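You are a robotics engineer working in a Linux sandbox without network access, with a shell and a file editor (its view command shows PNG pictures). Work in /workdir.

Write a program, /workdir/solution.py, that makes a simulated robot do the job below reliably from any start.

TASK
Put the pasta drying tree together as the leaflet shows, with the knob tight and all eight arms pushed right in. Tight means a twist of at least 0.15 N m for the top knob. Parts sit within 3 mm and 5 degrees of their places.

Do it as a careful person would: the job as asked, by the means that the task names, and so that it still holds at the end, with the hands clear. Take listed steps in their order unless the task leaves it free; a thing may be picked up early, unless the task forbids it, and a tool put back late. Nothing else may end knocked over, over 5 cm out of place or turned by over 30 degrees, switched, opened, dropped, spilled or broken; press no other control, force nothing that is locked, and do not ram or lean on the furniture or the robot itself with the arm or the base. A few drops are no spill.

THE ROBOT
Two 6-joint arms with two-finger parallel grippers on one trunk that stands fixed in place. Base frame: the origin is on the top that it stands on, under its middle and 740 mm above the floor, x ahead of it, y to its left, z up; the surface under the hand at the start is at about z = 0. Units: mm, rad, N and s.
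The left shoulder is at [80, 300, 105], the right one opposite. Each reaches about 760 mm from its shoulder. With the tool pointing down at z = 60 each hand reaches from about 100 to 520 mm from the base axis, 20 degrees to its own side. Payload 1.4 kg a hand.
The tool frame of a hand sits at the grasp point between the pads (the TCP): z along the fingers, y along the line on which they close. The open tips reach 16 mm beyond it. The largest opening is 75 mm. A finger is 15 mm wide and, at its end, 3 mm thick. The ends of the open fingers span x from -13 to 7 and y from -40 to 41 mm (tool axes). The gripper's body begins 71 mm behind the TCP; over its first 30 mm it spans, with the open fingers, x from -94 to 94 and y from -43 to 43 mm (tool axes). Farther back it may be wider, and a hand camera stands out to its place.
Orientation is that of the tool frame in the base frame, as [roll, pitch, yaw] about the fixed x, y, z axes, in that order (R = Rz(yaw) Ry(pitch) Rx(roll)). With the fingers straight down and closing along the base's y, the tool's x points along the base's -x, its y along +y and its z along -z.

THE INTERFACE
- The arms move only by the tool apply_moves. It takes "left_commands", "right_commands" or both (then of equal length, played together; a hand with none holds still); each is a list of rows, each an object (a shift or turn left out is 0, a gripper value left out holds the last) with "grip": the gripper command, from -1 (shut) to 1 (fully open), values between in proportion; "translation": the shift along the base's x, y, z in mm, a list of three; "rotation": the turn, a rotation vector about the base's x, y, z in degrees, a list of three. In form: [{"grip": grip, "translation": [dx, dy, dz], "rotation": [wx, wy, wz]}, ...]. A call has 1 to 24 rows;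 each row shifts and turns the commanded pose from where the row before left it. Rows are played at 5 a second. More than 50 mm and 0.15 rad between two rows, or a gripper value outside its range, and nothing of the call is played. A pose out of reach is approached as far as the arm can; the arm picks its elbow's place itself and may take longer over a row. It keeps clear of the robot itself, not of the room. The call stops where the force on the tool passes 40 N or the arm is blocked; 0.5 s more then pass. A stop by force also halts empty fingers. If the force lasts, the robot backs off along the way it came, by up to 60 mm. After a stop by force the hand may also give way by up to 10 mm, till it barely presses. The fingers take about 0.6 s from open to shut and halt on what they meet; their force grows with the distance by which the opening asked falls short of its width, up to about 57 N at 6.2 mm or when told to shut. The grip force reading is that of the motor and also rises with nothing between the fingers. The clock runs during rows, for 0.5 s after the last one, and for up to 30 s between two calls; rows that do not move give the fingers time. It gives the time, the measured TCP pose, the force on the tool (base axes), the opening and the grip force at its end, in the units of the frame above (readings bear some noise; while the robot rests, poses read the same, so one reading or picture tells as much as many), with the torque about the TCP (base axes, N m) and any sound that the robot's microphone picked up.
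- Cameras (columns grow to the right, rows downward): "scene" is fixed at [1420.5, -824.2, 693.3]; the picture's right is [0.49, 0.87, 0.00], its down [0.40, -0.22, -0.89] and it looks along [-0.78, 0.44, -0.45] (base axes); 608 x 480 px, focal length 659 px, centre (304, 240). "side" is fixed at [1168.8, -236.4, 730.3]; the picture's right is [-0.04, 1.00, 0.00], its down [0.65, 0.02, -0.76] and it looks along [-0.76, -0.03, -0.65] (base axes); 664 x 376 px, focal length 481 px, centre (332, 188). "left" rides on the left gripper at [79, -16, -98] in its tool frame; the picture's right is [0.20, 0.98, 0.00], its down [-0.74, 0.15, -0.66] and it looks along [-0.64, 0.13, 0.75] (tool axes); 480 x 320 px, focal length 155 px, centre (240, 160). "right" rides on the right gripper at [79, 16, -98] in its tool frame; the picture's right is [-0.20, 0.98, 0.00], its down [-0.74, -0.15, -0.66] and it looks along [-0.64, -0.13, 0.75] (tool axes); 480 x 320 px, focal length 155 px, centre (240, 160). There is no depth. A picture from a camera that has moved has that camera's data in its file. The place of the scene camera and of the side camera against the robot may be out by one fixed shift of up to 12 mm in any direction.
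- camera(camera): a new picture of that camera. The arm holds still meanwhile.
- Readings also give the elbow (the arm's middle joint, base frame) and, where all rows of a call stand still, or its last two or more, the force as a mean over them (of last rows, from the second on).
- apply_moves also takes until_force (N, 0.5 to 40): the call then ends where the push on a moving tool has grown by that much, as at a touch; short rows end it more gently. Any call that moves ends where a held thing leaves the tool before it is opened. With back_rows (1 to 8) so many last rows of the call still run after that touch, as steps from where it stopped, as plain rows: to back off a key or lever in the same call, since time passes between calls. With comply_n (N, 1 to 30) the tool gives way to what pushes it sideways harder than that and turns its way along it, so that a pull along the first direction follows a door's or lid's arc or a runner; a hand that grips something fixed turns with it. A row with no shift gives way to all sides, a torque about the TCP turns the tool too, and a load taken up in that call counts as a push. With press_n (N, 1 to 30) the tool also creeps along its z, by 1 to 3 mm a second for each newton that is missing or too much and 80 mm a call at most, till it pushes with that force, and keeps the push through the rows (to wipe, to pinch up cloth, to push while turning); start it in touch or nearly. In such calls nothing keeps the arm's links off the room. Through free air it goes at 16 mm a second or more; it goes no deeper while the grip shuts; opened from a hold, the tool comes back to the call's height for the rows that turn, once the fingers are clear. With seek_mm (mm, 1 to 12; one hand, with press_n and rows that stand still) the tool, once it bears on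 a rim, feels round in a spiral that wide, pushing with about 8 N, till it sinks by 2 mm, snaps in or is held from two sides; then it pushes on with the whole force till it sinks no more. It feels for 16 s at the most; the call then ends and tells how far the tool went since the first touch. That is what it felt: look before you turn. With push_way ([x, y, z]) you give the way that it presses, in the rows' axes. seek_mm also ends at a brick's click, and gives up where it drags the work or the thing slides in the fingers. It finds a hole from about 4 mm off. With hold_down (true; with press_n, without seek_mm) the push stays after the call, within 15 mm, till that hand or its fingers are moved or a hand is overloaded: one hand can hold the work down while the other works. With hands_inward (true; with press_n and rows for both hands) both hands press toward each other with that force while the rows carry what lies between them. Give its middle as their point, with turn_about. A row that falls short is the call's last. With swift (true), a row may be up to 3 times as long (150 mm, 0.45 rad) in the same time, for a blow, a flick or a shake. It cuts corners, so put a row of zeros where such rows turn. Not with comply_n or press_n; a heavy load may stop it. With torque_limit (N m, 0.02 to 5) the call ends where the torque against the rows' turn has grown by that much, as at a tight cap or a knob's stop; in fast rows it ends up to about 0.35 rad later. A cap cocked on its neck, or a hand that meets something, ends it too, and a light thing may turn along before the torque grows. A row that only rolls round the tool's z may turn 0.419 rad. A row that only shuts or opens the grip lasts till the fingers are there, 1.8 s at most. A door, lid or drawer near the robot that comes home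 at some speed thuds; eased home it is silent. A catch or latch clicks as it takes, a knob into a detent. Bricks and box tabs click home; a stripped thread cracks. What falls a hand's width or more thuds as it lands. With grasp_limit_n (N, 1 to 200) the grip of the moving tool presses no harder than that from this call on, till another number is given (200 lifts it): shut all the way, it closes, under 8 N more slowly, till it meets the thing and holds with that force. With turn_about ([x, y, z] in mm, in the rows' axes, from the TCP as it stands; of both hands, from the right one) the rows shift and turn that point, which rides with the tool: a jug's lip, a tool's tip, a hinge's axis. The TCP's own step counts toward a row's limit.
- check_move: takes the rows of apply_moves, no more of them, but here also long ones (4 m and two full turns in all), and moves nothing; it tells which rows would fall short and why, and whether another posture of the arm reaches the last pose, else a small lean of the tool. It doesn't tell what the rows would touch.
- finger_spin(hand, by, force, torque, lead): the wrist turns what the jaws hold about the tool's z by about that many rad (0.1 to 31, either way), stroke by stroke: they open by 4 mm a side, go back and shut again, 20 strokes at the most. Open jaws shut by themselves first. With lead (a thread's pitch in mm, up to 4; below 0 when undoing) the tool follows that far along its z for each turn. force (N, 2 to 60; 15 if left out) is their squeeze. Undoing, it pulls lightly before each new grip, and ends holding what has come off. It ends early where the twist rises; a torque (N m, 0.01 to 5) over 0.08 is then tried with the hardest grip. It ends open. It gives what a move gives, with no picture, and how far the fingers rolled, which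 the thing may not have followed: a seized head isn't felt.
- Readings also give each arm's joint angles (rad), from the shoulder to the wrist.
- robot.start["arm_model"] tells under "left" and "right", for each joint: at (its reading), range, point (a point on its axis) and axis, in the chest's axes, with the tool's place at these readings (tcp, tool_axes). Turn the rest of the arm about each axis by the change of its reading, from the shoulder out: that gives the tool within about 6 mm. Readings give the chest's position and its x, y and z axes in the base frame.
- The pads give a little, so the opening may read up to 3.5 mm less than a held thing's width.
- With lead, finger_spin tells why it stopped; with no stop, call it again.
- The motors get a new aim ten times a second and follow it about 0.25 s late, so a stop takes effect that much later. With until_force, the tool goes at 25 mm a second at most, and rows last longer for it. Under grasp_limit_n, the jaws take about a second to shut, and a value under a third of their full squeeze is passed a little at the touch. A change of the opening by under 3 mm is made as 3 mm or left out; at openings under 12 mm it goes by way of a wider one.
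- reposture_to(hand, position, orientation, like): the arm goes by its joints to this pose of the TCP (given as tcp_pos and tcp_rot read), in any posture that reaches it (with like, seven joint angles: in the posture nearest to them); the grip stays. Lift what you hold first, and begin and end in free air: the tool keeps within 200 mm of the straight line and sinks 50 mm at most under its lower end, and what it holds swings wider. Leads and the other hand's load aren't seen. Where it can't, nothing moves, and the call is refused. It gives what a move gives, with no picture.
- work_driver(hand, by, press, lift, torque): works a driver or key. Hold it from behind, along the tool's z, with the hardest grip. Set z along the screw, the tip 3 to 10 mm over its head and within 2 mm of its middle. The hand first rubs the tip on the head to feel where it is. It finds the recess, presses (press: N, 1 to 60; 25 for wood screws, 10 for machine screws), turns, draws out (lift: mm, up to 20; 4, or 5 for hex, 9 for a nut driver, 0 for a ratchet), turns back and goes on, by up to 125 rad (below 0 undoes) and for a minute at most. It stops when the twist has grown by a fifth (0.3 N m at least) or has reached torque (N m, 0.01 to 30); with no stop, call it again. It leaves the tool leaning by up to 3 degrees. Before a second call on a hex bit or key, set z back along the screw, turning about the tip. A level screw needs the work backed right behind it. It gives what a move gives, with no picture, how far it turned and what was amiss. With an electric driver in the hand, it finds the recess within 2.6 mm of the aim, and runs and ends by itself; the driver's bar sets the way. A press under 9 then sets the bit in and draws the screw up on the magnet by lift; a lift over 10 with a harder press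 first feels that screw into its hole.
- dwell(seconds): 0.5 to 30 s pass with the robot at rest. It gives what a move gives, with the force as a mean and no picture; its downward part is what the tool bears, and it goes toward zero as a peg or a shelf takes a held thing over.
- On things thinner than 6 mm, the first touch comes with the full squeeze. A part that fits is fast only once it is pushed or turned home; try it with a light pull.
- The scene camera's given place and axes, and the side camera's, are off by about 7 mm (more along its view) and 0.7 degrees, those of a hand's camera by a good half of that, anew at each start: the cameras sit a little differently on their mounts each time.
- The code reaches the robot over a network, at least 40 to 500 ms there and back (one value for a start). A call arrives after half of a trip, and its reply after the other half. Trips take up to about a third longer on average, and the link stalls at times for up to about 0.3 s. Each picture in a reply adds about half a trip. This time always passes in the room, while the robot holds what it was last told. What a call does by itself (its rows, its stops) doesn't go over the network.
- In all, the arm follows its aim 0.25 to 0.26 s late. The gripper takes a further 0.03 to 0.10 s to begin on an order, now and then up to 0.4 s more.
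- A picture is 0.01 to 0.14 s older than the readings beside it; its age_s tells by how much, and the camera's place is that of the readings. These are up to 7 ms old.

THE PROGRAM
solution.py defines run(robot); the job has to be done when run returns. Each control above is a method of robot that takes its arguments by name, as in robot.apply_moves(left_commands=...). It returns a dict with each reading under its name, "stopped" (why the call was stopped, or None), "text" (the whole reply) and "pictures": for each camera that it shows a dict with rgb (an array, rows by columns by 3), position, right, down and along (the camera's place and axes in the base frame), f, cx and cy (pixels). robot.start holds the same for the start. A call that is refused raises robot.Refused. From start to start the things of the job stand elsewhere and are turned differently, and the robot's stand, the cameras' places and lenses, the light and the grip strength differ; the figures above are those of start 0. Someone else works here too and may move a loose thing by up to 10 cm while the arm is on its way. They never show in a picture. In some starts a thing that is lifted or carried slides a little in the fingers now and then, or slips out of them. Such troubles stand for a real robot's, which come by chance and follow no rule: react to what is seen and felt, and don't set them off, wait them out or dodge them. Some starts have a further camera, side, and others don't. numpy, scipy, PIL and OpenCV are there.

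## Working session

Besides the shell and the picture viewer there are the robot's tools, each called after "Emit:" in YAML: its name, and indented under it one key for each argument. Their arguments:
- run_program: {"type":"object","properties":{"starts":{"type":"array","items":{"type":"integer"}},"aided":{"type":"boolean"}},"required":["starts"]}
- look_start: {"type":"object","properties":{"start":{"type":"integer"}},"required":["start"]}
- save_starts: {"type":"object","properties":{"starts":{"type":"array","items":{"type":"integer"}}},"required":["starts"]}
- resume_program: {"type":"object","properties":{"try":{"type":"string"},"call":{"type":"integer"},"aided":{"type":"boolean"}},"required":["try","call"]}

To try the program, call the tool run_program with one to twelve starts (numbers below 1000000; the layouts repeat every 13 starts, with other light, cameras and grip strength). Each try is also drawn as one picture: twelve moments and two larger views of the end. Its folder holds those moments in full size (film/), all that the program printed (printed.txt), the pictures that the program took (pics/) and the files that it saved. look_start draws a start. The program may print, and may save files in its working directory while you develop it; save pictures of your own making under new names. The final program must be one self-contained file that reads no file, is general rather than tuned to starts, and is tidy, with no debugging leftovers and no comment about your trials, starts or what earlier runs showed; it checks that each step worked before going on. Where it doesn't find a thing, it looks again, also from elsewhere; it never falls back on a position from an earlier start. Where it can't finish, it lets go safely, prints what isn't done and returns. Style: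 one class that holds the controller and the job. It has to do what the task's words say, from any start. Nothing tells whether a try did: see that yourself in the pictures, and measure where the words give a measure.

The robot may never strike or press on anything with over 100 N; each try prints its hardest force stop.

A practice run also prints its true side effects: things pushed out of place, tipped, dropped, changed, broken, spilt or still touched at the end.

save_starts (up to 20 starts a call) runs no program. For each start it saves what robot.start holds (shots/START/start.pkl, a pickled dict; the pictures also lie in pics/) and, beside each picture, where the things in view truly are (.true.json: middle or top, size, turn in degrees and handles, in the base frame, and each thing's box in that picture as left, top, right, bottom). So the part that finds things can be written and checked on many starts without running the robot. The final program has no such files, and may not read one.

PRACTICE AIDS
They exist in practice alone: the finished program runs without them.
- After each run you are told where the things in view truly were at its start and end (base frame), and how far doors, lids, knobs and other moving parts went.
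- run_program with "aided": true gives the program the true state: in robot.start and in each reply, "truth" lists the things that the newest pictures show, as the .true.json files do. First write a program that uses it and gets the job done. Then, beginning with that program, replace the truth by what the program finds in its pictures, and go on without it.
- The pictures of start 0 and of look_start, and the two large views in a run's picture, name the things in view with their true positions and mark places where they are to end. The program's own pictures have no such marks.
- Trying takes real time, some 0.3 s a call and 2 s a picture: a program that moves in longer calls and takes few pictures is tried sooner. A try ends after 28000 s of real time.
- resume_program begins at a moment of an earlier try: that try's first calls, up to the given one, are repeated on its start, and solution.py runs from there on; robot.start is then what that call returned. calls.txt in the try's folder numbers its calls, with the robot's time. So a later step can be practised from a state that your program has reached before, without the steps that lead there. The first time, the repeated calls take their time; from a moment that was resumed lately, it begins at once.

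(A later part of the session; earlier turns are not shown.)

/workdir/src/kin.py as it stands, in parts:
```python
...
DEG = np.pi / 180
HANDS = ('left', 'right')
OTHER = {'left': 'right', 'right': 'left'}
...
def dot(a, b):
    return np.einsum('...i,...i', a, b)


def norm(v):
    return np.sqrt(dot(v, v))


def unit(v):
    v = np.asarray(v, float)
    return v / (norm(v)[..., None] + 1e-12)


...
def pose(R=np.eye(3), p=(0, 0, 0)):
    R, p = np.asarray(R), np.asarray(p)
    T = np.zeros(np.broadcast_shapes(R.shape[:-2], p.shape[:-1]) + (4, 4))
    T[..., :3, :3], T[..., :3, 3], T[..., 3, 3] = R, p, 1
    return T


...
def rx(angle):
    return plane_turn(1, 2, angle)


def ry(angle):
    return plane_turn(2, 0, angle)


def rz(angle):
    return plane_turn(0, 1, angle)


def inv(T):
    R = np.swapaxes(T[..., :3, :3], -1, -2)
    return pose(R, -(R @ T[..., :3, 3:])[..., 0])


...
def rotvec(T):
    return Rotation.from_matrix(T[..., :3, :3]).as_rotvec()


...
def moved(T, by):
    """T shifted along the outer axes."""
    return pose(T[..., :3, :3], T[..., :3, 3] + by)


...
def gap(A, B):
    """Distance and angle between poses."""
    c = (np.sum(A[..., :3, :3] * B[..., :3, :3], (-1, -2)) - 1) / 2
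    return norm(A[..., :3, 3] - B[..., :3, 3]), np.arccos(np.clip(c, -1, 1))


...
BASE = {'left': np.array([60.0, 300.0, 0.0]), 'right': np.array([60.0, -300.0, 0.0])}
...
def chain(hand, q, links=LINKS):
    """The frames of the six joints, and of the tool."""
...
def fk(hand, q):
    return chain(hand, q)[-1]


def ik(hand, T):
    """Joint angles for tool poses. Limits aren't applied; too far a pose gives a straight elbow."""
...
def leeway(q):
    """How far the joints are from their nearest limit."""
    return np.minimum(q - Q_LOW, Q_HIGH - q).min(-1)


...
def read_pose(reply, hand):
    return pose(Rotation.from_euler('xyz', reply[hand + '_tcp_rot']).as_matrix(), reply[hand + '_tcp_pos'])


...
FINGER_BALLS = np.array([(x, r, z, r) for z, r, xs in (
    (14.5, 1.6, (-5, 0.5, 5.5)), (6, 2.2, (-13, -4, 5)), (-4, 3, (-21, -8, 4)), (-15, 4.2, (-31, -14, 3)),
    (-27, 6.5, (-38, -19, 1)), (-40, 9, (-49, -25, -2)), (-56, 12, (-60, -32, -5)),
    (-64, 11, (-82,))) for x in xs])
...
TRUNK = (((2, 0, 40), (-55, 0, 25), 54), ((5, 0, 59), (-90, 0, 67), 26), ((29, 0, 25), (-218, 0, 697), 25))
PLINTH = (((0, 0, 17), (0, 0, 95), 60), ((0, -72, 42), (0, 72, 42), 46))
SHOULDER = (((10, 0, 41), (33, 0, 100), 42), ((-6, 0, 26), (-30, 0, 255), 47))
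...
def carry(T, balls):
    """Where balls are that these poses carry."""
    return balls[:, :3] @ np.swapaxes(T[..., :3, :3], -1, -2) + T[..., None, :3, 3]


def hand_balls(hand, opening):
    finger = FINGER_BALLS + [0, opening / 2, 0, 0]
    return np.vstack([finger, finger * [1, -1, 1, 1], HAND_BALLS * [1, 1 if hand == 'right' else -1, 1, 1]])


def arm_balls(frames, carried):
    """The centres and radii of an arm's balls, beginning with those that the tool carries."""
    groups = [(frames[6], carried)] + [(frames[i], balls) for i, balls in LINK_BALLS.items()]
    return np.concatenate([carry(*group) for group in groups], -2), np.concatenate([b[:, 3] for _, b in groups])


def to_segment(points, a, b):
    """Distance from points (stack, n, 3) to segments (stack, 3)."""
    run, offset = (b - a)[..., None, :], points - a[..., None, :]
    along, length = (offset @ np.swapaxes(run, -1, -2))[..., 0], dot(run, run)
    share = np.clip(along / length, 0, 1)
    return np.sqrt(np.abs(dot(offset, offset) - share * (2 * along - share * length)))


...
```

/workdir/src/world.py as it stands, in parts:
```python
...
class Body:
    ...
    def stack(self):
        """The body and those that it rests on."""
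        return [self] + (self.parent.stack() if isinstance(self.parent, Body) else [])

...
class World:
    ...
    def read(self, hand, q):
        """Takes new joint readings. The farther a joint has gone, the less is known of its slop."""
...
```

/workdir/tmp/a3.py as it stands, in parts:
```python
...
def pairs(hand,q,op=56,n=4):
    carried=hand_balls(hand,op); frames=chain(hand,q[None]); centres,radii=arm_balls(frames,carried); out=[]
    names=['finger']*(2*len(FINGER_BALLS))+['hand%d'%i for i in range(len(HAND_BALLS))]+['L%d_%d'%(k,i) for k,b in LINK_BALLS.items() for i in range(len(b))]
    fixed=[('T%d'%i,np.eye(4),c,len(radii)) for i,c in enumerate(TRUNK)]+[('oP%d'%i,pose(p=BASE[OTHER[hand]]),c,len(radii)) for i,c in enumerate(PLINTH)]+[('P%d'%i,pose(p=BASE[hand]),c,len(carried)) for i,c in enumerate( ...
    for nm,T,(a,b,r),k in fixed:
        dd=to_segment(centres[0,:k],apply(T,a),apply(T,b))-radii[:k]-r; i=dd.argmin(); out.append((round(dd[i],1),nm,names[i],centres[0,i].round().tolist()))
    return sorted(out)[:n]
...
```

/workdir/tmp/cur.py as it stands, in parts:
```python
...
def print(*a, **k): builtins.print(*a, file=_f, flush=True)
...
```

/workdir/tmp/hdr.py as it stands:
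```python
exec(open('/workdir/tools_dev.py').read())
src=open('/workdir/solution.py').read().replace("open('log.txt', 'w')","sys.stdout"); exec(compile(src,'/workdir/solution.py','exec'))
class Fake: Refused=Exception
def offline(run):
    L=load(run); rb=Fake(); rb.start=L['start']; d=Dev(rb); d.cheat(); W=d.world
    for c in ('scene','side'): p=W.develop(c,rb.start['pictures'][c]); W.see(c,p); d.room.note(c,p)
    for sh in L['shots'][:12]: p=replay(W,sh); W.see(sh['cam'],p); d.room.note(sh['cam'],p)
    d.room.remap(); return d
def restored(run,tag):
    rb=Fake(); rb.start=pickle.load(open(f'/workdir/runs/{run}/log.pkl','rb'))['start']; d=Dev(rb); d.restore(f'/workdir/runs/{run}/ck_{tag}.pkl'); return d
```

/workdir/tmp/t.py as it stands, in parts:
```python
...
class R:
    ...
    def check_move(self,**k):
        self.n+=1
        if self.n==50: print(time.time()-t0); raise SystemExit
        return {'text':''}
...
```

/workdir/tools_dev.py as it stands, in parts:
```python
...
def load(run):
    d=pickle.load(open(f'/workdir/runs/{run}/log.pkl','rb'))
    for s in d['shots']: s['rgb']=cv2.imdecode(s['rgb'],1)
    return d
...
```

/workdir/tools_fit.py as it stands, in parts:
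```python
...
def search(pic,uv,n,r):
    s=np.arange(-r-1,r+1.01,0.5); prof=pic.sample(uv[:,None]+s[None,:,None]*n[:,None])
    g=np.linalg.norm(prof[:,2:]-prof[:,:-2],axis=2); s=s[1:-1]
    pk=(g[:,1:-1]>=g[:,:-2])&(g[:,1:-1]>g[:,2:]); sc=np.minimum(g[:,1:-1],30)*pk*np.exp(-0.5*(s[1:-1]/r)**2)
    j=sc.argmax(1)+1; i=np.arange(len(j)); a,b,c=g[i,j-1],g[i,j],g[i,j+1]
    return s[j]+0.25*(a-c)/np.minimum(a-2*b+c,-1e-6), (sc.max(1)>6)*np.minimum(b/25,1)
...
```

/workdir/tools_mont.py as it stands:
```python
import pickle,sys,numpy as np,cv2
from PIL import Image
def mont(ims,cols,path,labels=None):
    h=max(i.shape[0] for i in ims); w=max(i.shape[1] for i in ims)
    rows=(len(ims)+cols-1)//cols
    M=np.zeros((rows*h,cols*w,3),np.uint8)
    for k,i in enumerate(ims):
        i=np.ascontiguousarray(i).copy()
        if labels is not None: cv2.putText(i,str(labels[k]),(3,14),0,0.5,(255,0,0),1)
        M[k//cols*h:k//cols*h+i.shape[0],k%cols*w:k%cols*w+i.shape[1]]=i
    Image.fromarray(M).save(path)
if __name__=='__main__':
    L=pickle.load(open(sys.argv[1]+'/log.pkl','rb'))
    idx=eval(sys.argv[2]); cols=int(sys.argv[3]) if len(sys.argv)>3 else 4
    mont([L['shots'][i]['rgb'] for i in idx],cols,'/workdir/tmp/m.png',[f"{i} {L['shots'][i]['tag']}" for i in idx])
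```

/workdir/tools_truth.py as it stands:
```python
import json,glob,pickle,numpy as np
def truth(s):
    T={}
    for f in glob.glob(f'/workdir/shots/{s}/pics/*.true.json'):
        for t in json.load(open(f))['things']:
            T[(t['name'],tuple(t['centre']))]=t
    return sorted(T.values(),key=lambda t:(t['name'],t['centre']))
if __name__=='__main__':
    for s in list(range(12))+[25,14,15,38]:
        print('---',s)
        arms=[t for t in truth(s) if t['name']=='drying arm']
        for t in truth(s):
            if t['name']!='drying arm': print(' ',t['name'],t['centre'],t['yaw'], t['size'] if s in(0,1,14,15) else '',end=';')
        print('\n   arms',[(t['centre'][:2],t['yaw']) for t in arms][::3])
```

```bash
cd /workdir && cat tmp/selfe.py; echo ------; cat tmp/selff.py | head -40; K=2 C=3 RAW=1 ./py tmp/sh.py 034_start11 93 94 95 96 97 98
```

```text
exec(open('/workdir/tools_dev.py').read())
B,F=pickle.load(open('/workdir/tmp/selfd.pkl','rb'))
rows=[]
for fi,zs,zr in ((2,(-30,10,50,100,150,200,250),0),(1,(0,50,100,150,200,250,290),0),(3,(-30,0,30,60,90,120,150),0)):
  pts=[]
  for hand in HANDS:
    S=[(b[1],b[2]) for b in B if b[0]==hand]+[f[1:] for f in F if f[0]==hand]
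    q=np.array([s[0] for s in S]); qo=np.array([s[1] for s in S])
    for h,a,b_ in ((hand,q,qo),(OTHER[hand],qo,q)):
        b=np.vstack([hand_balls(h,75)[:2*len(FINGER_BALLS)]]); fo=chain(OTHER[h],b_); fr=chain(h,a)
        for fr_,b in ((fr[6],b),(fr[6],hand_balls(h,75)[[-1,-6,-7,-8]]-[0,0,0,6]),(fr[3],LINK_BALLS[3]-[0,0,0,8])):
            c=carry(inv(fo[fi])@fr_,b).reshape(-1,3); r=np.tile(b[:,3],len(q)); k=(np.abs(c[:,:2]).max(1)<190)
            pts.append(np.c_[c[k],r[k]])
  p=np.unique(np.vstack(pts).round(),axis=0); ims=[]
  for z in zs:
    im=np.zeros((260,260),np.uint8)
    for x,y,zz,r in p[np.abs(p[:,2]-z)<np.maximum(p[:,3],5)]: cv2.circle(im,(int(x+160),int(y+130)),max(1,int(np.sqrt(max(r*r-(zz-z)**2,0)))),255,-1)
    im=cv2.cvtColor(im,8)
    for x in range(-150,110,50): cv2.line(im,(x+160,0),(x+160,260),(0,0,255) if x else (255,0,0),1)
    for y in range(-100,130,50): cv2.line(im,(0,y+130),(260,y+130),(0,0,255) if y else (255,0,0),1)
    for x,y,zz,r in LINK_BALLS[fi]:
        if abs(zz-z)<r: cv2.circle(im,(int(x+160),int(y+130)),int(np.sqrt(r*r-(zz-z)**2)),(0,200,0),1)
    cv2.putText(im,'f%d z%d'%(fi,z),(5,20),0,.7,(0,160,255),2); ims.append(im)
  rows.append(np.hstack(ims))
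cv2.imwrite('/workdir/tmp/m.png',np.vstack(rows))
------
exec(open('/workdir/tools_dev.py').read())
B,F=pickle.load(open('/workdir/tmp/selfd.pkl','rb'))
rng=np.random.default_rng(0)
C=[('upper',1,(0,0,10),(-10,0,259),43),('l0',0,(0,0,45),(20,0,105),50),
('base','B',(0,0,20),(0,0,100),61),('bplate','B',(0,-70,40),(0,70,40),46),
('trunk','S',(10,0,35),(-60,0,35),48),('trunk2','S',(5,0,60),(-90,0,70),30),('pole','S',(25,0,0),(-213,0,700),26)]
P0=np.array([[*c[2],*c[3],c[4]] for c in C],float); N=[c[0] for c in C]
nf=2*len(FINGER_BALLS); names=['finger']*nf+['plate']*12+['motor']*3+['camarm']*4+['cam']+['upper']*5+['fore']*6+['wrist']*3
def prep(S):
    Cs,Ms=[],[]
    for hand in HANDS:
        q=np.array([x[1] for x in S if x[0]==hand]); fr=chain(hand,q); n=len(q)
        groups=[(fr[6],hand_balls(hand,75))]+[(fr[i],b) for i,b in LINK_BALLS.items()]
        Cs.append(np.concatenate([carry(T,b) for T,b in groups],-2)); r=np.concatenate([b[:,3] for _,b in groups])
        one=lambda T: np.tile(T,(n,1,1))
        M=[(i,fr[c[1]] if c[1] in (0,1) else one(pose(p=BASE[hand])) if c[1]=='B' else one(np.eye(4)),c[1]!='S') for i,c in enumerate(C)]+[(i,one(pose(p=BASE[OTHER[hand]])),False) for i,c in enumerate(C) if c[1]=='B']
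        Ms.append(np.stack([m for _,m,_ in M],1))
    r=r-np.array([{'cam':4,'camarm':8,'motor':2,'plate':2,'wrist':3}.get(n,0) for n in names])*0
    return np.concatenate(Cs),r,np.concatenate(Ms),np.array([i for i,_,_ in M]),np.array([o for *_,o in M])
def evalu(P,c,r,M,idx,own):
    n=np.arange(len(c)); D=[]
    A=np.einsum('nkij,kj->nki',M[:,:,:3],np.c_[P[idx,:3],np.ones(len(idx))]); Bq=np.einsum('nkij,kj->nki',M[:,:,:3],np.c_[P[idx,3:6],np.ones(len(idx))])
    for k in range(len(idx)):
        d=to_segment(c,A[:,k],Bq[:,k])-r-P[idx[k],6]
        if own[k]: d[:,-14:]=999
        D.append(d)
    D=np.stack(D,1).reshape(len(c),-1); m=D.argmin(1); k,b=m//len(r),m%len(r)
    u=Bq[n,k]-A[n,k]; s=np.clip(dot(c[n,b]-A[n,k],u)/dot(u,u),0,1); g=unit(A[n,k]+s[:,None]*u-c[n,b]); l=np.einsum('ni,nij->nj',g,M[n,k][:,:3,:3])
    J=np.zeros((len(c),len(C),7)); J[n,idx[k]]=np.c_[l*(1-s)[:,None],l*s[:,None],-np.ones(len(c))]
    return D[n,m],J.reshape(len(c),-1),k,b
Bb=[b for b in B if 'body' in b[3]]; SB=prep(Bb); SF=prep([(b[0],b[5]) for b in Bb]+[F[i] for i in rng.choice(len(F),5000)])
P=P0.copy()
for it in range(30):
    d,J,k,b=evalu(P,*SB); df,Jf,_,_=evalu(P,*SF); bad=df<0; Jf=Jf[bad]
    sc=max(2.5,10*.9**it); w=np.where(d>0,1,.3)/(1+(d/sc)**2); wf=0.15/(1+(df[bad]/sc)**2)
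    H=J.T@(J*w[:,None])+Jf.T@(Jf*wf[:,None])+0.02*np.eye(P.size); g=J.T@(w*d)+Jf.T@(wf*df[bad])+0.02*(P-P0).ravel()
    P=P-np.clip(np.linalg.solve(H+0.3*np.eye(P.size),g),-8,8).reshape(P.shape)
print(np.percentile(d,[1,10,50,90,95,99]).round(1),bad.sum(),np.percentile(df,[1,5]).round(1))
for n,p in zip(N,P): print(n,p.round(0))
G={}
93 left call 256
94 left call 259
95 left call 261
96 left call 263
97 left call 265
98 right call 273
```

View /workdir/tmp/m.png

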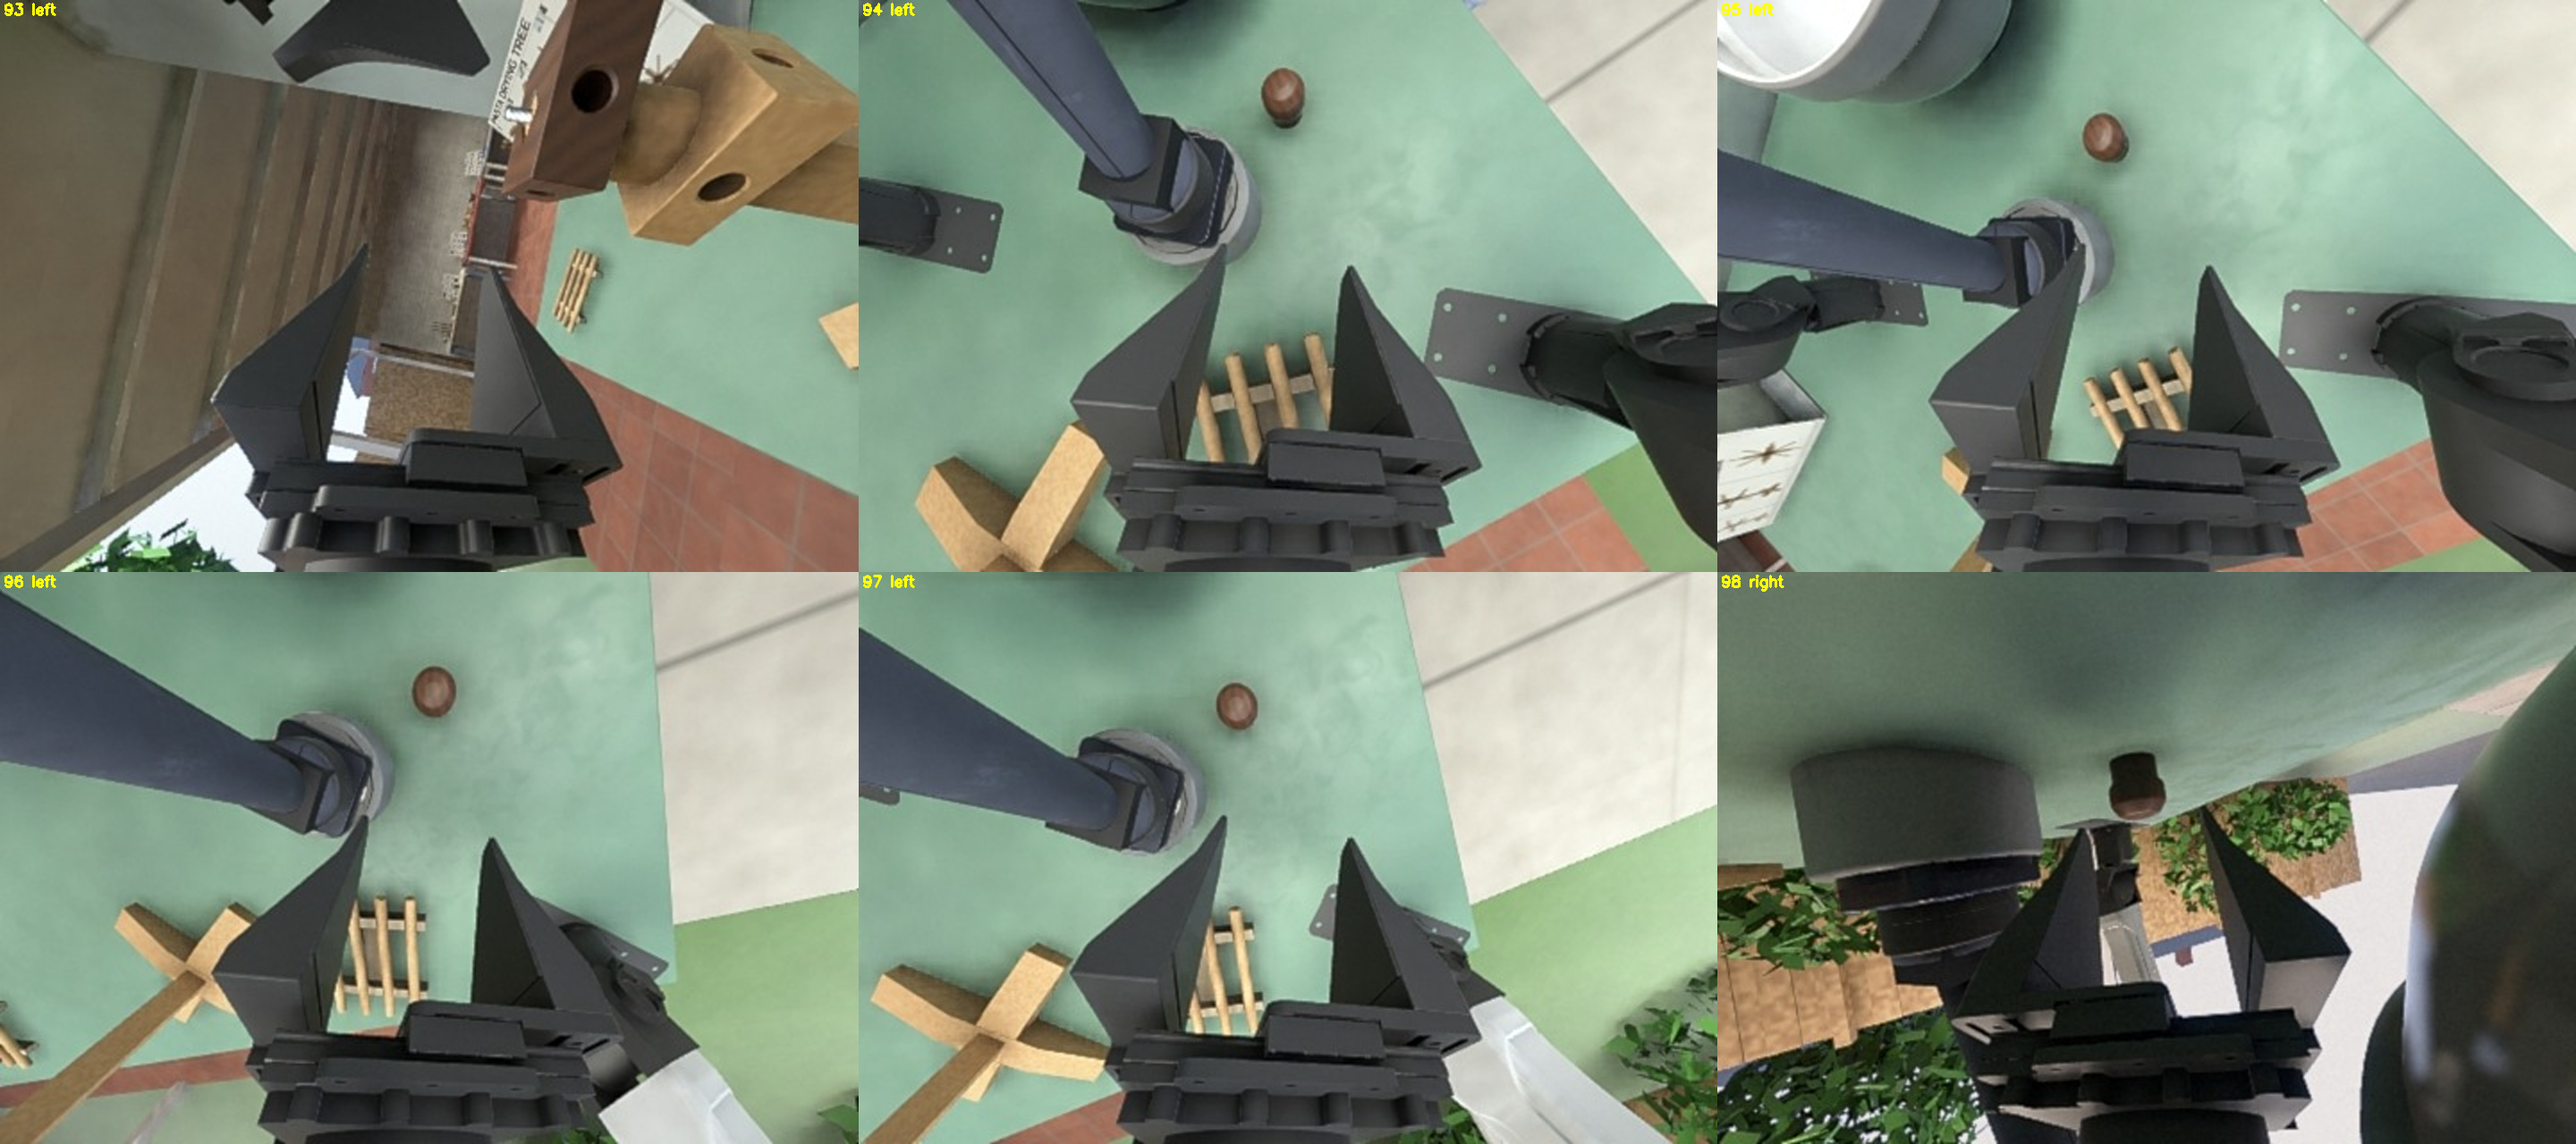

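```bash
cd /workdir && cat > tmp/a4.py <<'EOF'
exec(open('/workdir/tmp/a3.py').read().split("if __name__")[0])
import collections
B,F=pickle.load(open('/workdir/tmp/selfd.pkl','rb'))
Bb=[b for b in B if 'body' in b[3]]; print(len(B),len(Bb),len(F)); print(Bb[0])
G=collections.defaultdict(list)
for b in Bb:
    p=pairs(b[0],b[1],75,9); G[p[0][1],p[0][2].rstrip('0123456789_') if p[0][2][0]!='h' else p[0][2]].append((p[0][0],p[0][3],p[1][:3]))
for k,v in sorted(G.items(),key=lambda kv:-len(kv[1]))[:16]: print(k,len(v),np.percentile([x[0] for x in v],[0,10,50,90,100]).round(0))
for k,v in G.items():
    if k[0] in('T0','T1'):
        for x in v[:60]:
            if x[1][0]<-40: print(k,x)
EOF
./py tmp/a4.py 2>&1 | cut -c1-220 | head -90
```

```text
4722 3276 74656
('right', array([-1.33, -0.36,  2.56,  0.89,  0.12,  1.27]), array([-0.01,  0.43,  1.33,  1.38,  0.01, -0.01]), "the arm would meet the robot's body", array([-1.33, -0.35,  2.56,  0.9 ,  0.13,  1.24]), array([-1.33, -0.3
('P1', 'finger') 757 [-30.  -7.  -2.   2.   8.]
('T0', 'finger') 541 [-27.  -9.  -1.   3.   8.]
('T2', 'finger') 515 [-10.  -6.  -2.   3.  70.]
('S0', 'finger') 293 [-8. -4. -2.  2.  6.]
('T2', 'hand19') 229 [-18. -14. -11.  -6.  80.]
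('S1', 'hand19') 225 [-11.  -7.  -1.   3.   7.]
('S0', 'hand19') 134 [-15. -11.  -6.   0.   3.]
('T2', 'L') 120 [-28. -21. -10.  -3.  10.]
('oP1', 'finger') 103 [-28.  -9.  -1.   4.   8.]
('T0', 'hand19') 57 [-43. -17.  -8.  -2.   2.]
('P1', 'hand19') 48 [-36. -18. -10.  -5.   2.]
('P0', 'hand19') 29 [-6. -5. -3.  0.  1.]
('oP1', 'L') 22 [-13. -10.  -5.   0.   2.]
('T2', 'hand2') 21 [-5. -2.  1.  6.  8.]
('T2', 'hand3') 18 [-8. -6. -3.  1.  7.]
('T2', 'hand14') 18 [-11. -10.  -5.  -3.  -1.]
```

```bash
cd /workdir && ls runs | grep 035; tail -42 runs/035_start4/solution.py 2>/dev/null || tail -42 $(ls -d runs/035*|head -1)/solution.py; cat tmp/selfa.py | head -30
```

```text
035_start0
035_start4
035_start6
035_start9
    return (distances(c, co) - r[:, None] - ro).min((1, 2))
def run(robot):
    rng = np.random.default_rng(int(abs(robot.start['left_tcp_pos'][0] * 1000 + robot.start['right_tcp_pos'][1] * 77)))
    q0 = {h: ik(h, read_pose(robot.start, h)) for h in HANDS}; out = []; t0 = time.time()
    def sample(hand, centre, spread, n=3000):
        p = centre + spread * rng.standard_normal((n, 3)); p[:, 2] = np.abs(p[:, 2])
        T = moved(rz(rng.uniform(0, 6.3, n)) @ ry(np.pi - rng.uniform(0, 1.9, n) * rng.uniform(0.3, 1, n)) @ rz(rng.uniform(0, 6.3, n)), p)
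        q = ik(hand, T); return q[(leeway(q) > 0.12) & (q[:, 2] > 0.6)]
    def rows(hand, q):
        P = fk(hand, np.vstack([q0[hand], q])); turns = rotvec(P[1:] @ inv(P[:-1])) / DEG
        return [{'translation': s.tolist(), 'rotation': t.tolist()} for s, t in zip(np.diff(P[:, :3, 3], axis=0), turns)]
    while len(out) < 1800 and time.time() - t0 < 700:
        hand = HANDS[rng.integers(2)]; o = OTHER[hand]; kind = rng.integers(5)
        qo = q0[o]
        if kind < 3:
            Q = sample(hand, [np.array([0, 0, 20.]), np.array([0, 0, 20.]), BASE[hand]][kind], np.array([110, 130, [30, 200, 120][kind]]), 600)
            f = lambda q: np.minimum(own(hand, q), cross(hand, q, qo) - 30)
        else:
            Qo = sample(o, np.array([320, -90, 230.]), np.array([110, 110, 100]), 100)
            if not len(Qo): continue
            qo = Qo[0]
            if own(o, np.linspace(q0[o], qo, 10)).min() < 30: continue
            Q = sample(hand, np.array([320, -90, 230.]), np.array([110, 110, 100]), 300)
            f = lambda q: np.minimum(own(hand, q) - 10, cross(hand, q, qo))
        if not len(Q): continue
        c = f(Q); bad = Q[(c < 5) & (c > -25)]
        if not len(bad): continue
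        goal = bad[0]
        S = goal + rng.standard_normal((60, 6)) * [.2, .2, .25, .3, .3, .4]; S = S[leeway(S) > 0.12]
        if not len(S): continue
        S = S[f(S) > 45]
        for s in S[:4]:
            lead = np.linspace(q0[hand], s, 11)[1:]
            if f(lead).min() > 32: break
        else: continue
        q = np.vstack([lead, np.linspace(s, goal, 15)[1:]]); qos = np.vstack([np.linspace(q0[o], qo, 8)[1:], np.tile(qo, (17, 1))])
        kw = {hand + '_commands': rows(hand, q)}
        if kind > 2: kw[o + '_commands'] = rows(o, qos)
        try: text = robot.check_move(**kw)['text']
        except robot.Refused as e: text = 'REFUSED ' + str(e)
        out.append((hand, kind, q, qos, text))
    pickle.dump(out, open('self.pkl', 'wb')); print(len(out), time.time() - t0)
exec(open('/workdir/tools_dev.py').read())
import re,glob
D=[x for f in glob.glob('/workdir/runs/035_*/self.pkl') for x in pickle.load(open(f,'rb'))]
B=[];F=[];cnt=Counter()
for hand,kind,q,qos,text in D:
    if OTHER[hand]+' hand would' in text and kind>2:
        mo=re.search(OTHER[hand]+r' hand would fall short: row (\d+)',text)
        if int(mo.group(1))<12: cnt['other early']+=1; continue
    m=re.search(hand+r' hand would fall short: row (\d+).*?\(row \d+: (.*?); short by ([\d.]+) mm and ([\d.]+) rad',text)
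    qo=qos[-1]
    if not m:
        cnt[kind>2,'ok' if 'short' not in text and 'REFUSED' not in text else text[:40]]+=1
        if 'short' not in text and 'REFUSED' not in text: F+=[(hand,x,qo) for x in q[12:]]
        continue
    k=int(m.group(1))-1; why=m.group(2); cnt[kind>2,why[:36],k>10]+=1
    if k>10 and 'meet' in why:
        far,turn=gap(fk(hand,q[k-1]),fk(hand,q[k])); sh=max(float(m.group(3))/far,0) if far>turn*150 else float(m.group(4))/turn
        if sh<=1.3: B.append((hand,q[k]+(q[k-1]-q[k])*min(sh,1),qo,why,q[k],q[k-1])); F+=[(hand,x,qo) for x in q[10:k]]
for k,v in cnt.most_common(16): print(k,v)
print(len(B),len(F)); pickle.dump((B,F),open('/workdir/tmp/selfd.pkl','wb'))
print([t for *_,t in D if 'other arm' in t][3])
```

```bash
cd /workdir && cat src/kin.py > solution.py && cat >> solution.py <<'EOF'
import pickle, time
REACH = np.array([450, 420, 330, 240, 180, 110.0])
def own(hand, q, op):
    carried = hand_balls(hand, op); frames = chain(hand, q); centres, radii = arm_balls(frames, carried); radii = 0.85 * radii
    fixed = [(np.eye(4), c) for c in (((0, 0, 20), (0, 0, 60), 52), TRUNK[2])] + [(pose(p=BASE[OTHER[hand]]), c) for c in PLINTH]
    mine = [(pose(p=BASE[hand]), c) for c in PLINTH] + list(zip(frames, SHOULDER))
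    return np.min([(to_segment(centres[:, some], *np.moveaxis(carry(T, np.array([a, b], float)), -2, 0)) - radii[some]).min(1) - r
                   for some, cs in ((slice(None), fixed), (slice(len(carried)), mine)) for T, (a, b, r) in cs], 0)
def run(robot):
    rng = np.random.default_rng(int(abs(robot.start['left_tcp_pos'][0] * 1000 + robot.start['right_tcp_pos'][1] * 77)))
    q0 = {h: ik(h, read_pose(robot.start, h)) for h in HANDS}; out = []; t0 = time.time(); op = 75
    def rows(hand, q):
        P = fk(hand, np.vstack([q0[hand], q])); turns = rotvec(P[1:] @ inv(P[:-1])) / DEG
        return [{'translation': s.tolist(), 'rotation': t.tolist()} for s, t in zip(np.diff(P[:, :3, 3], axis=0), turns)]
    while len(out) < 1200 and time.time() - t0 < 800:
        if op == 75 and (len(out) > 500 or time.time() - t0 > 330):
            op = 45; robot.apply_moves(left_commands=[{'grip': op / 37.5 - 1}] * 3, right_commands=[{'grip': op / 37.5 - 1}] * 3)
        hand = HANDS[rng.integers(2)]; n = 400; kind = rng.integers(4)
        a = rng.uniform(1.2, 5.1) if kind < 2 else rng.uniform(0, 6.3); r = rng.uniform(60, 170)
        p = [0, 0, BASE['left'], BASE['right']][kind] + np.array([r * np.cos(a), r * np.sin(a), rng.uniform(10, 50)])
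        T = moved(rz(rng.uniform(0, 6.3, n)) @ ry(np.pi - rng.uniform(-1.1, 1.1, n)) @ rx(rng.normal(0, .1, n)), p)
        Q = ik(hand, T); Q = Q[(leeway(Q) > 0.12) & (Q[:, 2] > 0.6)]
        if not len(Q): continue
        f = lambda q: own(hand, q, op)
        c = f(Q); bad = Q[(c < 0) & (c > -22)]
        if not len(bad): continue
        goal = bad[0]
        S = goal + rng.standard_normal((80, 6)) * [.1, .1, .15, .2, .2, .25]; S = S[leeway(S) > 0.12]
        if not len(S): continue
        S = S[(f(S) > 26) & (fk(hand, S)[:, 2, 3] > 10)]
        if not len(S): continue
        s = S[norm((S - goal) * REACH).argmin()]
        for k in range(14):
            via = s + (k > 0) * (rng.standard_normal(6) * [.3, .3, .3, .3, .3, .3] + [0, -.3, -.5, 0, 0, 0] + 0.2 * (q0[hand] - s))
            if leeway(via) < 0.15 or via[2] < 0.6: continue
            if f(np.vstack([np.linspace(q0[hand], via, 30), np.linspace(via, s, 15)])).min() > 20: break
        else: continue
        q = np.vstack([np.linspace(q0[hand], via, 9)[1:], np.linspace(via, s, 5)[1:], np.linspace(s, goal, 13)[1:]])
        try: text = robot.check_move(**{hand + '_commands': rows(hand, q)})['text']
        except robot.Refused as e: text = 'REFUSED ' + str(e)
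        out.append((hand, kind, q, op, text))
    pickle.dump(out, open('self.pkl', 'wb')); print(len(out), time.time() - t0)
EOF
```

```text
(no output)
```

Emit:
run_program:
  starts: [4,6]

```text
start 4: the program ran to its end; ended at 370 s after 1201 calls; force stops 0; side effects: none; picture: runs/037_start4/film.png
truly, at the start (base frame, mm): lower cross foot middle [258.0, -188.0, 15.0], turned 29.0 degrees; upper cross foot middle [237.0, -33.0, 15.0], turned -169.0 degrees; pasta tree post middle [213.0, -524.0, 14.0], turned 80.0 degrees; pale hub middle [210.0, -359.0, 13.0], turned -81.0 degrees; drying arm middle [286.0, -733.0, 18.0], turned 102.0 degrees; drying arm middle [280.0, -701.0, 18.0], turned 102.0 degrees; drying arm middle [273.0, -670.0, 18.0], turned 102.0 degrees; drying arm middle [266.0, -639.0, 18.0], turned 102.0 degrees; dark hub middle [138.0, -751.0, 13.0], turned -150.0 degrees; drying arm middle [276.0, 57.0, 18.0], turned 95.0 degrees; drying arm middle [273.0, 89.0, 18.0], turned 95.0 degrees; drying arm middle [270.0, 121.0, 18.0], turned 95.0 degrees; drying arm middle [267.0, 153.0, 18.0], turned 95.0 degrees; spacer collar middle [104.0, 97.0, 15.0], turned 165.0 degrees; top knob middle [311.0, 218.0, 18.0], turned 149.0 degrees; dowel rest middle [272.0, 104.0, 8.0], turned -175.0 degrees
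truly, at the end (base frame, mm): lower cross foot middle [258.0, -188.0, 15.0], turned 29.0 degrees; upper cross foot middle [237.0, -33.0, 15.0], turned -169.0 degrees; pasta tree post middle [213.0, -524.0, 14.0], turned 80.0 degrees; pale hub middle [210.0, -359.0, 13.0], turned -81.0 degrees; drying arm middle [286.0, -733.0, 18.0], turned 102.0 degrees; drying arm middle [280.0, -701.0, 18.0], turned 102.0 degrees; drying arm middle [273.0, -670.0, 18.0], turned 102.0 degrees; drying arm middle [266.0, -639.0, 18.0], turned 102.0 degrees; dark hub middle [138.0, -751.0, 13.0], turned -150.0 degrees; drying arm middle [276.0, 57.0, 18.0], turned 95.0 degrees; drying arm middle [273.0, 89.0, 18.0], turned 95.0 degrees; drying arm middle [270.0, 121.0, 18.0], turned 95.0 degrees; drying arm middle [267.0, 153.0, 18.0], turned 95.0 degrees; spacer collar middle [104.0, 97.0, 15.0], turned 165.0 degrees; top knob middle [311.0, 218.0, 18.0], turned 149.0 degrees; dowel rest middle [272.0, 104.0, 8.0], turned -175.0 degrees
1200 454.84301710128784

start 6: the program ran to its end; ended at 236 s after 1201 calls; force stops 0; side effects: none; picture: runs/037_start6/film.png
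truly, at the start (base frame, mm): lower cross foot middle [330.0, -207.0, 15.0], turned 65.0 degrees; upper cross foot middle [175.0, -54.0, 15.0], turned 46.0 degrees; pasta tree post middle [540.0, -335.0, 14.0], turned 132.0 degrees; pale hub middle [426.0, -310.0, 13.0], turned 37.0 degrees; drying arm middle [698.0, -412.0, 18.0], turned 122.0 degrees; drying arm middle [681.0, -385.0, 18.0], turned 122.0 degrees; drying arm middle [664.0, -358.0, 18.0], turned 122.0 degrees; drying arm middle [647.0, -331.0, 18.0], turned 122.0 degrees; dark hub middle [476.0, -547.0, 13.0], turned 38.0 degrees; drying arm middle [178.0, 42.0, 18.0], turned 129.0 degrees; drying arm middle [158.0, 66.0, 18.0], turned 129.0 degrees; drying arm middle [138.0, 91.0, 18.0], turned 129.0 degrees; drying arm middle [117.0, 116.0, 18.0], turned 129.0 degrees; spacer collar middle [38.0, 131.0, 15.0], turned 86.0 degrees; top knob middle [-146.0, 61.0, 18.0], turned -102.0 degrees; dowel rest middle [673.0, -372.0, 8.0], turned -148.0 degrees
truly, at the end (base frame, mm): lower cross foot middle [330.0, -207.0, 15.0], turned 65.0 degrees; upper cross foot middle [175.0, -54.0, 15.0], turned 46.0 degrees; pasta tree post middle [540.0, -335.0, 14.0], turned 132.0 degrees; pale hub middle [426.0, -310.0, 13.0], turned 37.0 degrees; drying arm middle [698.0, -412.0, 18.0], turned 122.0 degrees; drying arm middle [681.0, -385.0, 18.0], turned 122.0 degrees; drying arm middle [664.0, -358.0, 18.0], turned 122.0 degrees; drying arm middle [647.0, -331.0, 18.0], turned 122.0 degrees; dark hub middle [476.0, -547.0, 13.0], turned 38.0 degrees; drying arm middle [178.0, 42.0, 18.0], turned 129.0 degrees; drying arm middle [158.0, 66.0, 18.0], turned 129.0 degrees; drying arm middle [138.0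, 91.0, 18.0], turned 129.0 degrees; drying arm middle [117.0, 116.0, 18.0], turned 129.0 degrees; spacer collar middle [38.0, 131.0, 15.0], turned 86.0 degrees; top knob middle [-146.0, 61.0, 18.0], turned -102.0 degrees; dowel rest middle [673.0, -372.0, 8.0], turned -148.0 degrees
1200 367.7434091567993
```

```bash
cd /workdir && ls runs/037_*/self.pkl && cat > tmp/selfg.py <<'EOF'
exec(open('/workdir/tools_dev.py').read())
import re,glob
D=[x for f in glob.glob('/workdir/runs/037_*/self.pkl') for x in pickle.load(open(f,'rb'))]
B=[];F=[];cnt=Counter()
for hand,kind,q,op,text in D:
    m=re.search(hand+r' hand would fall short: row (\d+).*?\(row \d+: (.*?); short by ([\d.]+) mm and ([\d.]+) rad',text)
    if not m:
        cnt[kind,op,'ok' if 'short' not in text and 'REFUSED' not in text else text[:40]]+=1
        if 'short' not in text and 'REFUSED' not in text: F+=[(hand,x,op) for x in q[12:]]
        continue
    k=int(m.group(1))-1; why=m.group(2); cnt[kind,op,why[:36],k>11]+=1
    if k>11 and 'body' in why:
        far,turn=gap(fk(hand,q[k-1]),fk(hand,q[k])); sh=max(float(m.group(3))/far,0) if far>turn*150 else float(m.group(4))/turn
        if sh<=1.3: B.append((hand,q[k]+(q[k-1]-q[k])*min(sh,1),op,q[k])); F+=[(hand,x,op) for x in q[11:k]]
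for k,v in sorted(cnt.items(),key=lambda kv:-kv[1])[:24]: print(k,v)
print(len(B),len(F)); pickle.dump((B,F),open('/workdir/tmp/selfh.pkl','wb'))
EOF
./py tmp/selfg.py
```

```text
runs/037_start4/self.pkl
runs/037_start6/self.pkl
(np.int64(3), 45, "the arm would meet the robot's body", True) 263
(np.int64(2), 45, "the arm would meet the robot's body", True) 238
(np.int64(3), 75, "the arm would meet the robot's body", True) 209
(np.int64(2), 75, "the arm would meet the robot's body", True) 174
(np.int64(0), 45, "the arm would meet the robot's body", True) 170
(np.int64(1), 45, "the arm would meet the robot's body", True) 141
(np.int64(0), 75, "the arm would meet the robot's body", True) 128
(np.int64(1), 75, "the arm would meet the robot's body", True) 117
(np.int64(0), 45, 'ok') 111
(np.int64(1), 45, 'ok') 91
(np.int64(3), 45, 'the arm would meet the other arm', False) 90
(np.int64(2), 45, 'the arm would meet the other arm', False) 85
(np.int64(2), 45, 'ok') 68
(np.int64(3), 45, 'ok') 66
(np.int64(2), 75, 'the arm would meet the other arm', False) 65
(np.int64(3), 75, 'the arm would meet the other arm', False) 63
(np.int64(0), 75, 'ok') 62
(np.int64(2), 75, 'ok') 49
(np.int64(3), 75, 'ok') 41
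(np.int64(1), 75, 'ok') 36
(np.int64(2), 45, 'the arm would meet the other arm', True) 27
(np.int64(3), 75, 'the arm would meet the other arm', True) 25
(np.int64(3), 45, 'the arm would meet the other arm', True) 23
(np.int64(2), 75, 'the arm would meet the other arm', True) 16
1243 18361
```

```bash
cd /workdir && cat > tmp/selfi.py <<'EOF'
exec(open('/workdir/tools_dev.py').read())
B0,F0=pickle.load(open('/workdir/tmp/selfd.pkl','rb')); B1,F1=pickle.load(open('/workdir/tmp/selfh.pkl','rb'))
rng=np.random.default_rng(0); FIX=float(os.environ.get('FIX',0)); K=float(os.environ.get('K',.8))
C=[('upper',1,*SHOULDER[1]),('l0',0,*SHOULDER[0]),('base','B',*PLINTH[0]),('bplate','B',*PLINTH[1]),
('trunk','S',(0,0,10),(0,0,50),52),('trunk2','S',(5,0,60),(-10,0,100),40),('pole','S',*TRUNK[2])]
P0=np.array([[*c[2],*c[3],c[4]] for c in C],float); N=[c[0] for c in C]
nf=len(FINGER_BALLS); names=['f%d,%d'%(b[0],b[2]) for b in FINGER_BALLS]*2+['plate']*12+['motor']*3+['camarm']*4+['cam']+['upper']*4+['fore']*7+['wrist']*3
def prep(S):
    Cs,Ms=[],[]
    for hand in HANDS:
      for op in (75,45):
        q=np.array([x[1] for x in S if x[0]==hand and x[2]==op]); fr=chain(hand,q); n=len(q)
        c,r=arm_balls(fr,hand_balls(hand,FIX or op)); Cs.append(c)
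        one=lambda T: np.tile(T,(n,1,1))
        M=[(i,fr[c[1]] if c[1] in (0,1) else one(pose(p=BASE[hand])) if c[1]=='B' else one(np.eye(4)),c[1]!='S') for i,c in enumerate(C)]+[(i,one(pose(p=BASE[OTHER[hand]])),False) for i,c in enumerate(C) if c[1]=='B']
        Ms.append(np.stack([m for _,m,_ in M],1))
    return np.concatenate(Cs),r*K,np.concatenate(Ms),np.array([i for i,_,_ in M]),np.array([o for *_,o in M])
def evalu(P,c,r,M,idx,own):
    n=np.arange(len(c)); D=[]
    A=np.einsum('nkij,kj->nki',M[:,:,:3],np.c_[P[idx,:3],np.ones(len(idx))]); Bq=np.einsum('nkij,kj->nki',M[:,:,:3],np.c_[P[idx,3:6],np.ones(len(idx))])
    for k in range(len(idx)):
        d=to_segment(c,A[:,k],Bq[:,k])-r-P[idx[k],6]
        if own[k]: d[:,-14:]=999
        D.append(d)
    D=np.stack(D,1).reshape(len(c),-1); m=D.argmin(1); k,b=m//len(r),m%len(r)
    u=Bq[n,k]-A[n,k]; s=np.clip(dot(c[n,b]-A[n,k],u)/dot(u,u),0,1); g=unit(A[n,k]+s[:,None]*u-c[n,b]); l=np.einsum('ni,nij->nj',g,M[n,k][:,:3,:3])
    J=np.zeros((len(c),len(C),7)); J[n,idx[k]]=np.c_[l*(1-s)[:,None],l*s[:,None],-np.ones(len(c))]
    return D[n,m],J.reshape(len(c),-1),k,b
Bb=[(b[0],b[1],75,b[5]) for b in B0 if 'body' in b[3]][::2]+B1; SB=prep(Bb); SF=prep([(F0[i][0],F0[i][1],75) for i in rng.choice(len(F0),1500)]+[F1[i] for i in rng.choice(len(F1),2500)])
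P=P0.copy()
for it in range(20):
    d,J,k,b=evalu(P,*SB); df,Jf,_,_=evalu(P,*SF); bad=df<0; Jf=Jf[bad]
    sc=max(2.5,10*.88**it); w=np.where(d>0,1,.3)/(1+(d/sc)**2); wf=0.15/(1+(df[bad]/sc)**2)
    H=J.T@(J*w[:,None])+Jf.T@(Jf*wf[:,None])+0.02*np.eye(P.size); g=J.T@(w*d)+Jf.T@(wf*df[bad])+0.02*(P-P0).ravel()
    P=P-np.clip(np.linalg.solve(H+0.3*np.eye(P.size),g),-8,8).reshape(P.shape)
print('FIX',FIX,'K',K,np.percentile(d,[1,10,50,90,95,99]).round(1),bad.sum(),np.percentile(df,[1,5]).round(1))
for n,p in zip(N,P): print(n,p.round(0))
G={}
for x,kk,bb in zip(d,k,b): G.setdefault((N[SB[3][kk]],names[bb]),[]).append(x)
for kk,v in sorted(G.items(),key=lambda kv:-len(kv[1]))[:int(os.environ.get('N',0))]: print(kk,len(v),np.percentile(v,[2,10,50,90,98]).round(0))
EOF
(FIX=75 ./py tmp/selfi.py > tmp/o1.txt &  N=26 ./py tmp/selfi.py > tmp/o2.txt; wait); cat tmp/o1.txt tmp/o2.txt
```

```text
Traceback (most recent call last):
  File "/workdir/tmp/selfi.py", line 3, in <module>
    rng=np.random.default_rng(0); FIX=float(os.environ.get('FIX',0)); K=float(os.environ.get('K',.8))
                                            ^^
NameError: name 'os' is not defined. Did you forget to import 'os'?
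Traceback (most recent call last):
  File "/workdir/tmp/selfi.py", line 3, in <module>
    rng=np.random.default_rng(0); FIX=float(os.environ.get('FIX',0)); K=float(os.environ.get('K',.8))
                                            ^^
NameError: name 'os' is not defined. Did you forget to import 'os'?
```

```bash
cd /workdir && sed -i '1a import os' tmp/selfi.py && (FIX=75 ./py tmp/selfi.py > tmp/o1.txt &  N=26 ./py tmp/selfi.py > tmp/o2.txt; wait); cat tmp/o1.txt tmp/o2.txt
```

```text
FIX 75.0 K 0.8 [-18.9 -12.4  -3.    2.1   3.5   6.3] 553 [-14.3  -6.6]
upper [-11.   1.  23. -61.  -4. 248.  58.]
l0 [ -1.  10.  49.  33.  -1. 100.  44.]
base [ -5.   9.  23.   8.   0. 110.  55.]
bplate [  1. -71.  44.   1.  73.  41.  46.]
trunk [-2.  1. 37.  4. -0. 36. 55.]
trunk2 [ 2. -4. 69.  2. -1. 83. 38.]
pole [  27.   -3.   22. -211.    8.  700.   25.]
FIX 0.0 K 0.8 [-18.8  -9.2  -2.2   2.    3.4   6. ] 391 [-10.7  -3.2]
upper [-10.   1.  25. -63.  -8. 247.  56.]
l0 [  0.  10.  48.  31.  -0. 100.  45.]
base [ -4.  -3.  21.   7.  -1. 100.  57.]
bplate [  1. -71.  45.   1.  72.  45.  47.]
trunk [-2.  1. 35.  1.  1. 37. 56.]
trunk2 [ 1. -0. 62.  0. -0. 82. 40.]
pole [  27.   -3.   22. -211.    9.  699.   25.]
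('upper', 'cam') 241 [-11.  -6.  -1.   1.   3.]
('bplate', 'f5,14') 155 [-27. -15.  -5.  -1.   0.]
('pole', 'cam') 113 [-13. -10.  -7.  -3.  -2.]
('l0', 'f-5,-56') 104 [-4. -3. -1.  3.  4.]
('l0', 'cam') 95 [-10.  -9.  -4.  -1.   1.]
('trunk', 'f5,14') 93 [-17. -13.  -4.  -2.  -1.]
('bplate', 'f-5,-56') 89 [-8. -4.  1.  4.  7.]
('pole', 'fore') 88 [-18. -16.  -7.   2.   4.]
('bplate', 'f1,-27') 82 [-4. -2. -0.  2.  2.]
('bplate', 'f-82,-64') 80 [-16. -11.  -1.   5.   7.]
('pole', 'f-82,-64') 73 [-3. -2.  1.  4.  5.]
('bplate', 'cam') 66 [-27. -14.  -8.  -2.  -1.]
('trunk2', 'cam') 66 [-14. -13.  -9.  -5.  -2.]
('bplate', 'f-2,-40') 60 [-6. -5. -0.  2.  3.]
('bplate', 'f4,-4') 57 [-10.  -6.  -2.   0.   2.]
('bplate', 'f5,6') 55 [-12.  -7.  -3.  -0.   0.]
('l0', 'plate') 55 [-11.  -9.  -4.   2.   4.]
('bplate', 'plate') 48 [-23. -11.  -3.   3.   6.]
('bplate', 'f3,-15') 47 [-7. -4. -1.  0.  1.]
('trunk', 'cam') 46 [-22. -14.  -6.  -3.  -1.]
('bplate', 'f-5,14') 41 [-25. -19.  -6.  -1.  -1.]
('bplate', 'f-60,-56') 40 [-18.  -3.   1.   4.   5.]
('trunk', 'f-5,-56') 40 [-6. -3. -1.  4.  7.]
('trunk', 'f-82,-64') 37 [-3. -2.  2.  5.  6.]
('pole', 'wrist') 36 [-12.  -8.  -3.   1.   3.]
('bplate', 'f-49,-40') 36 [-11.  -9.  -3.   1.   1.]
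```

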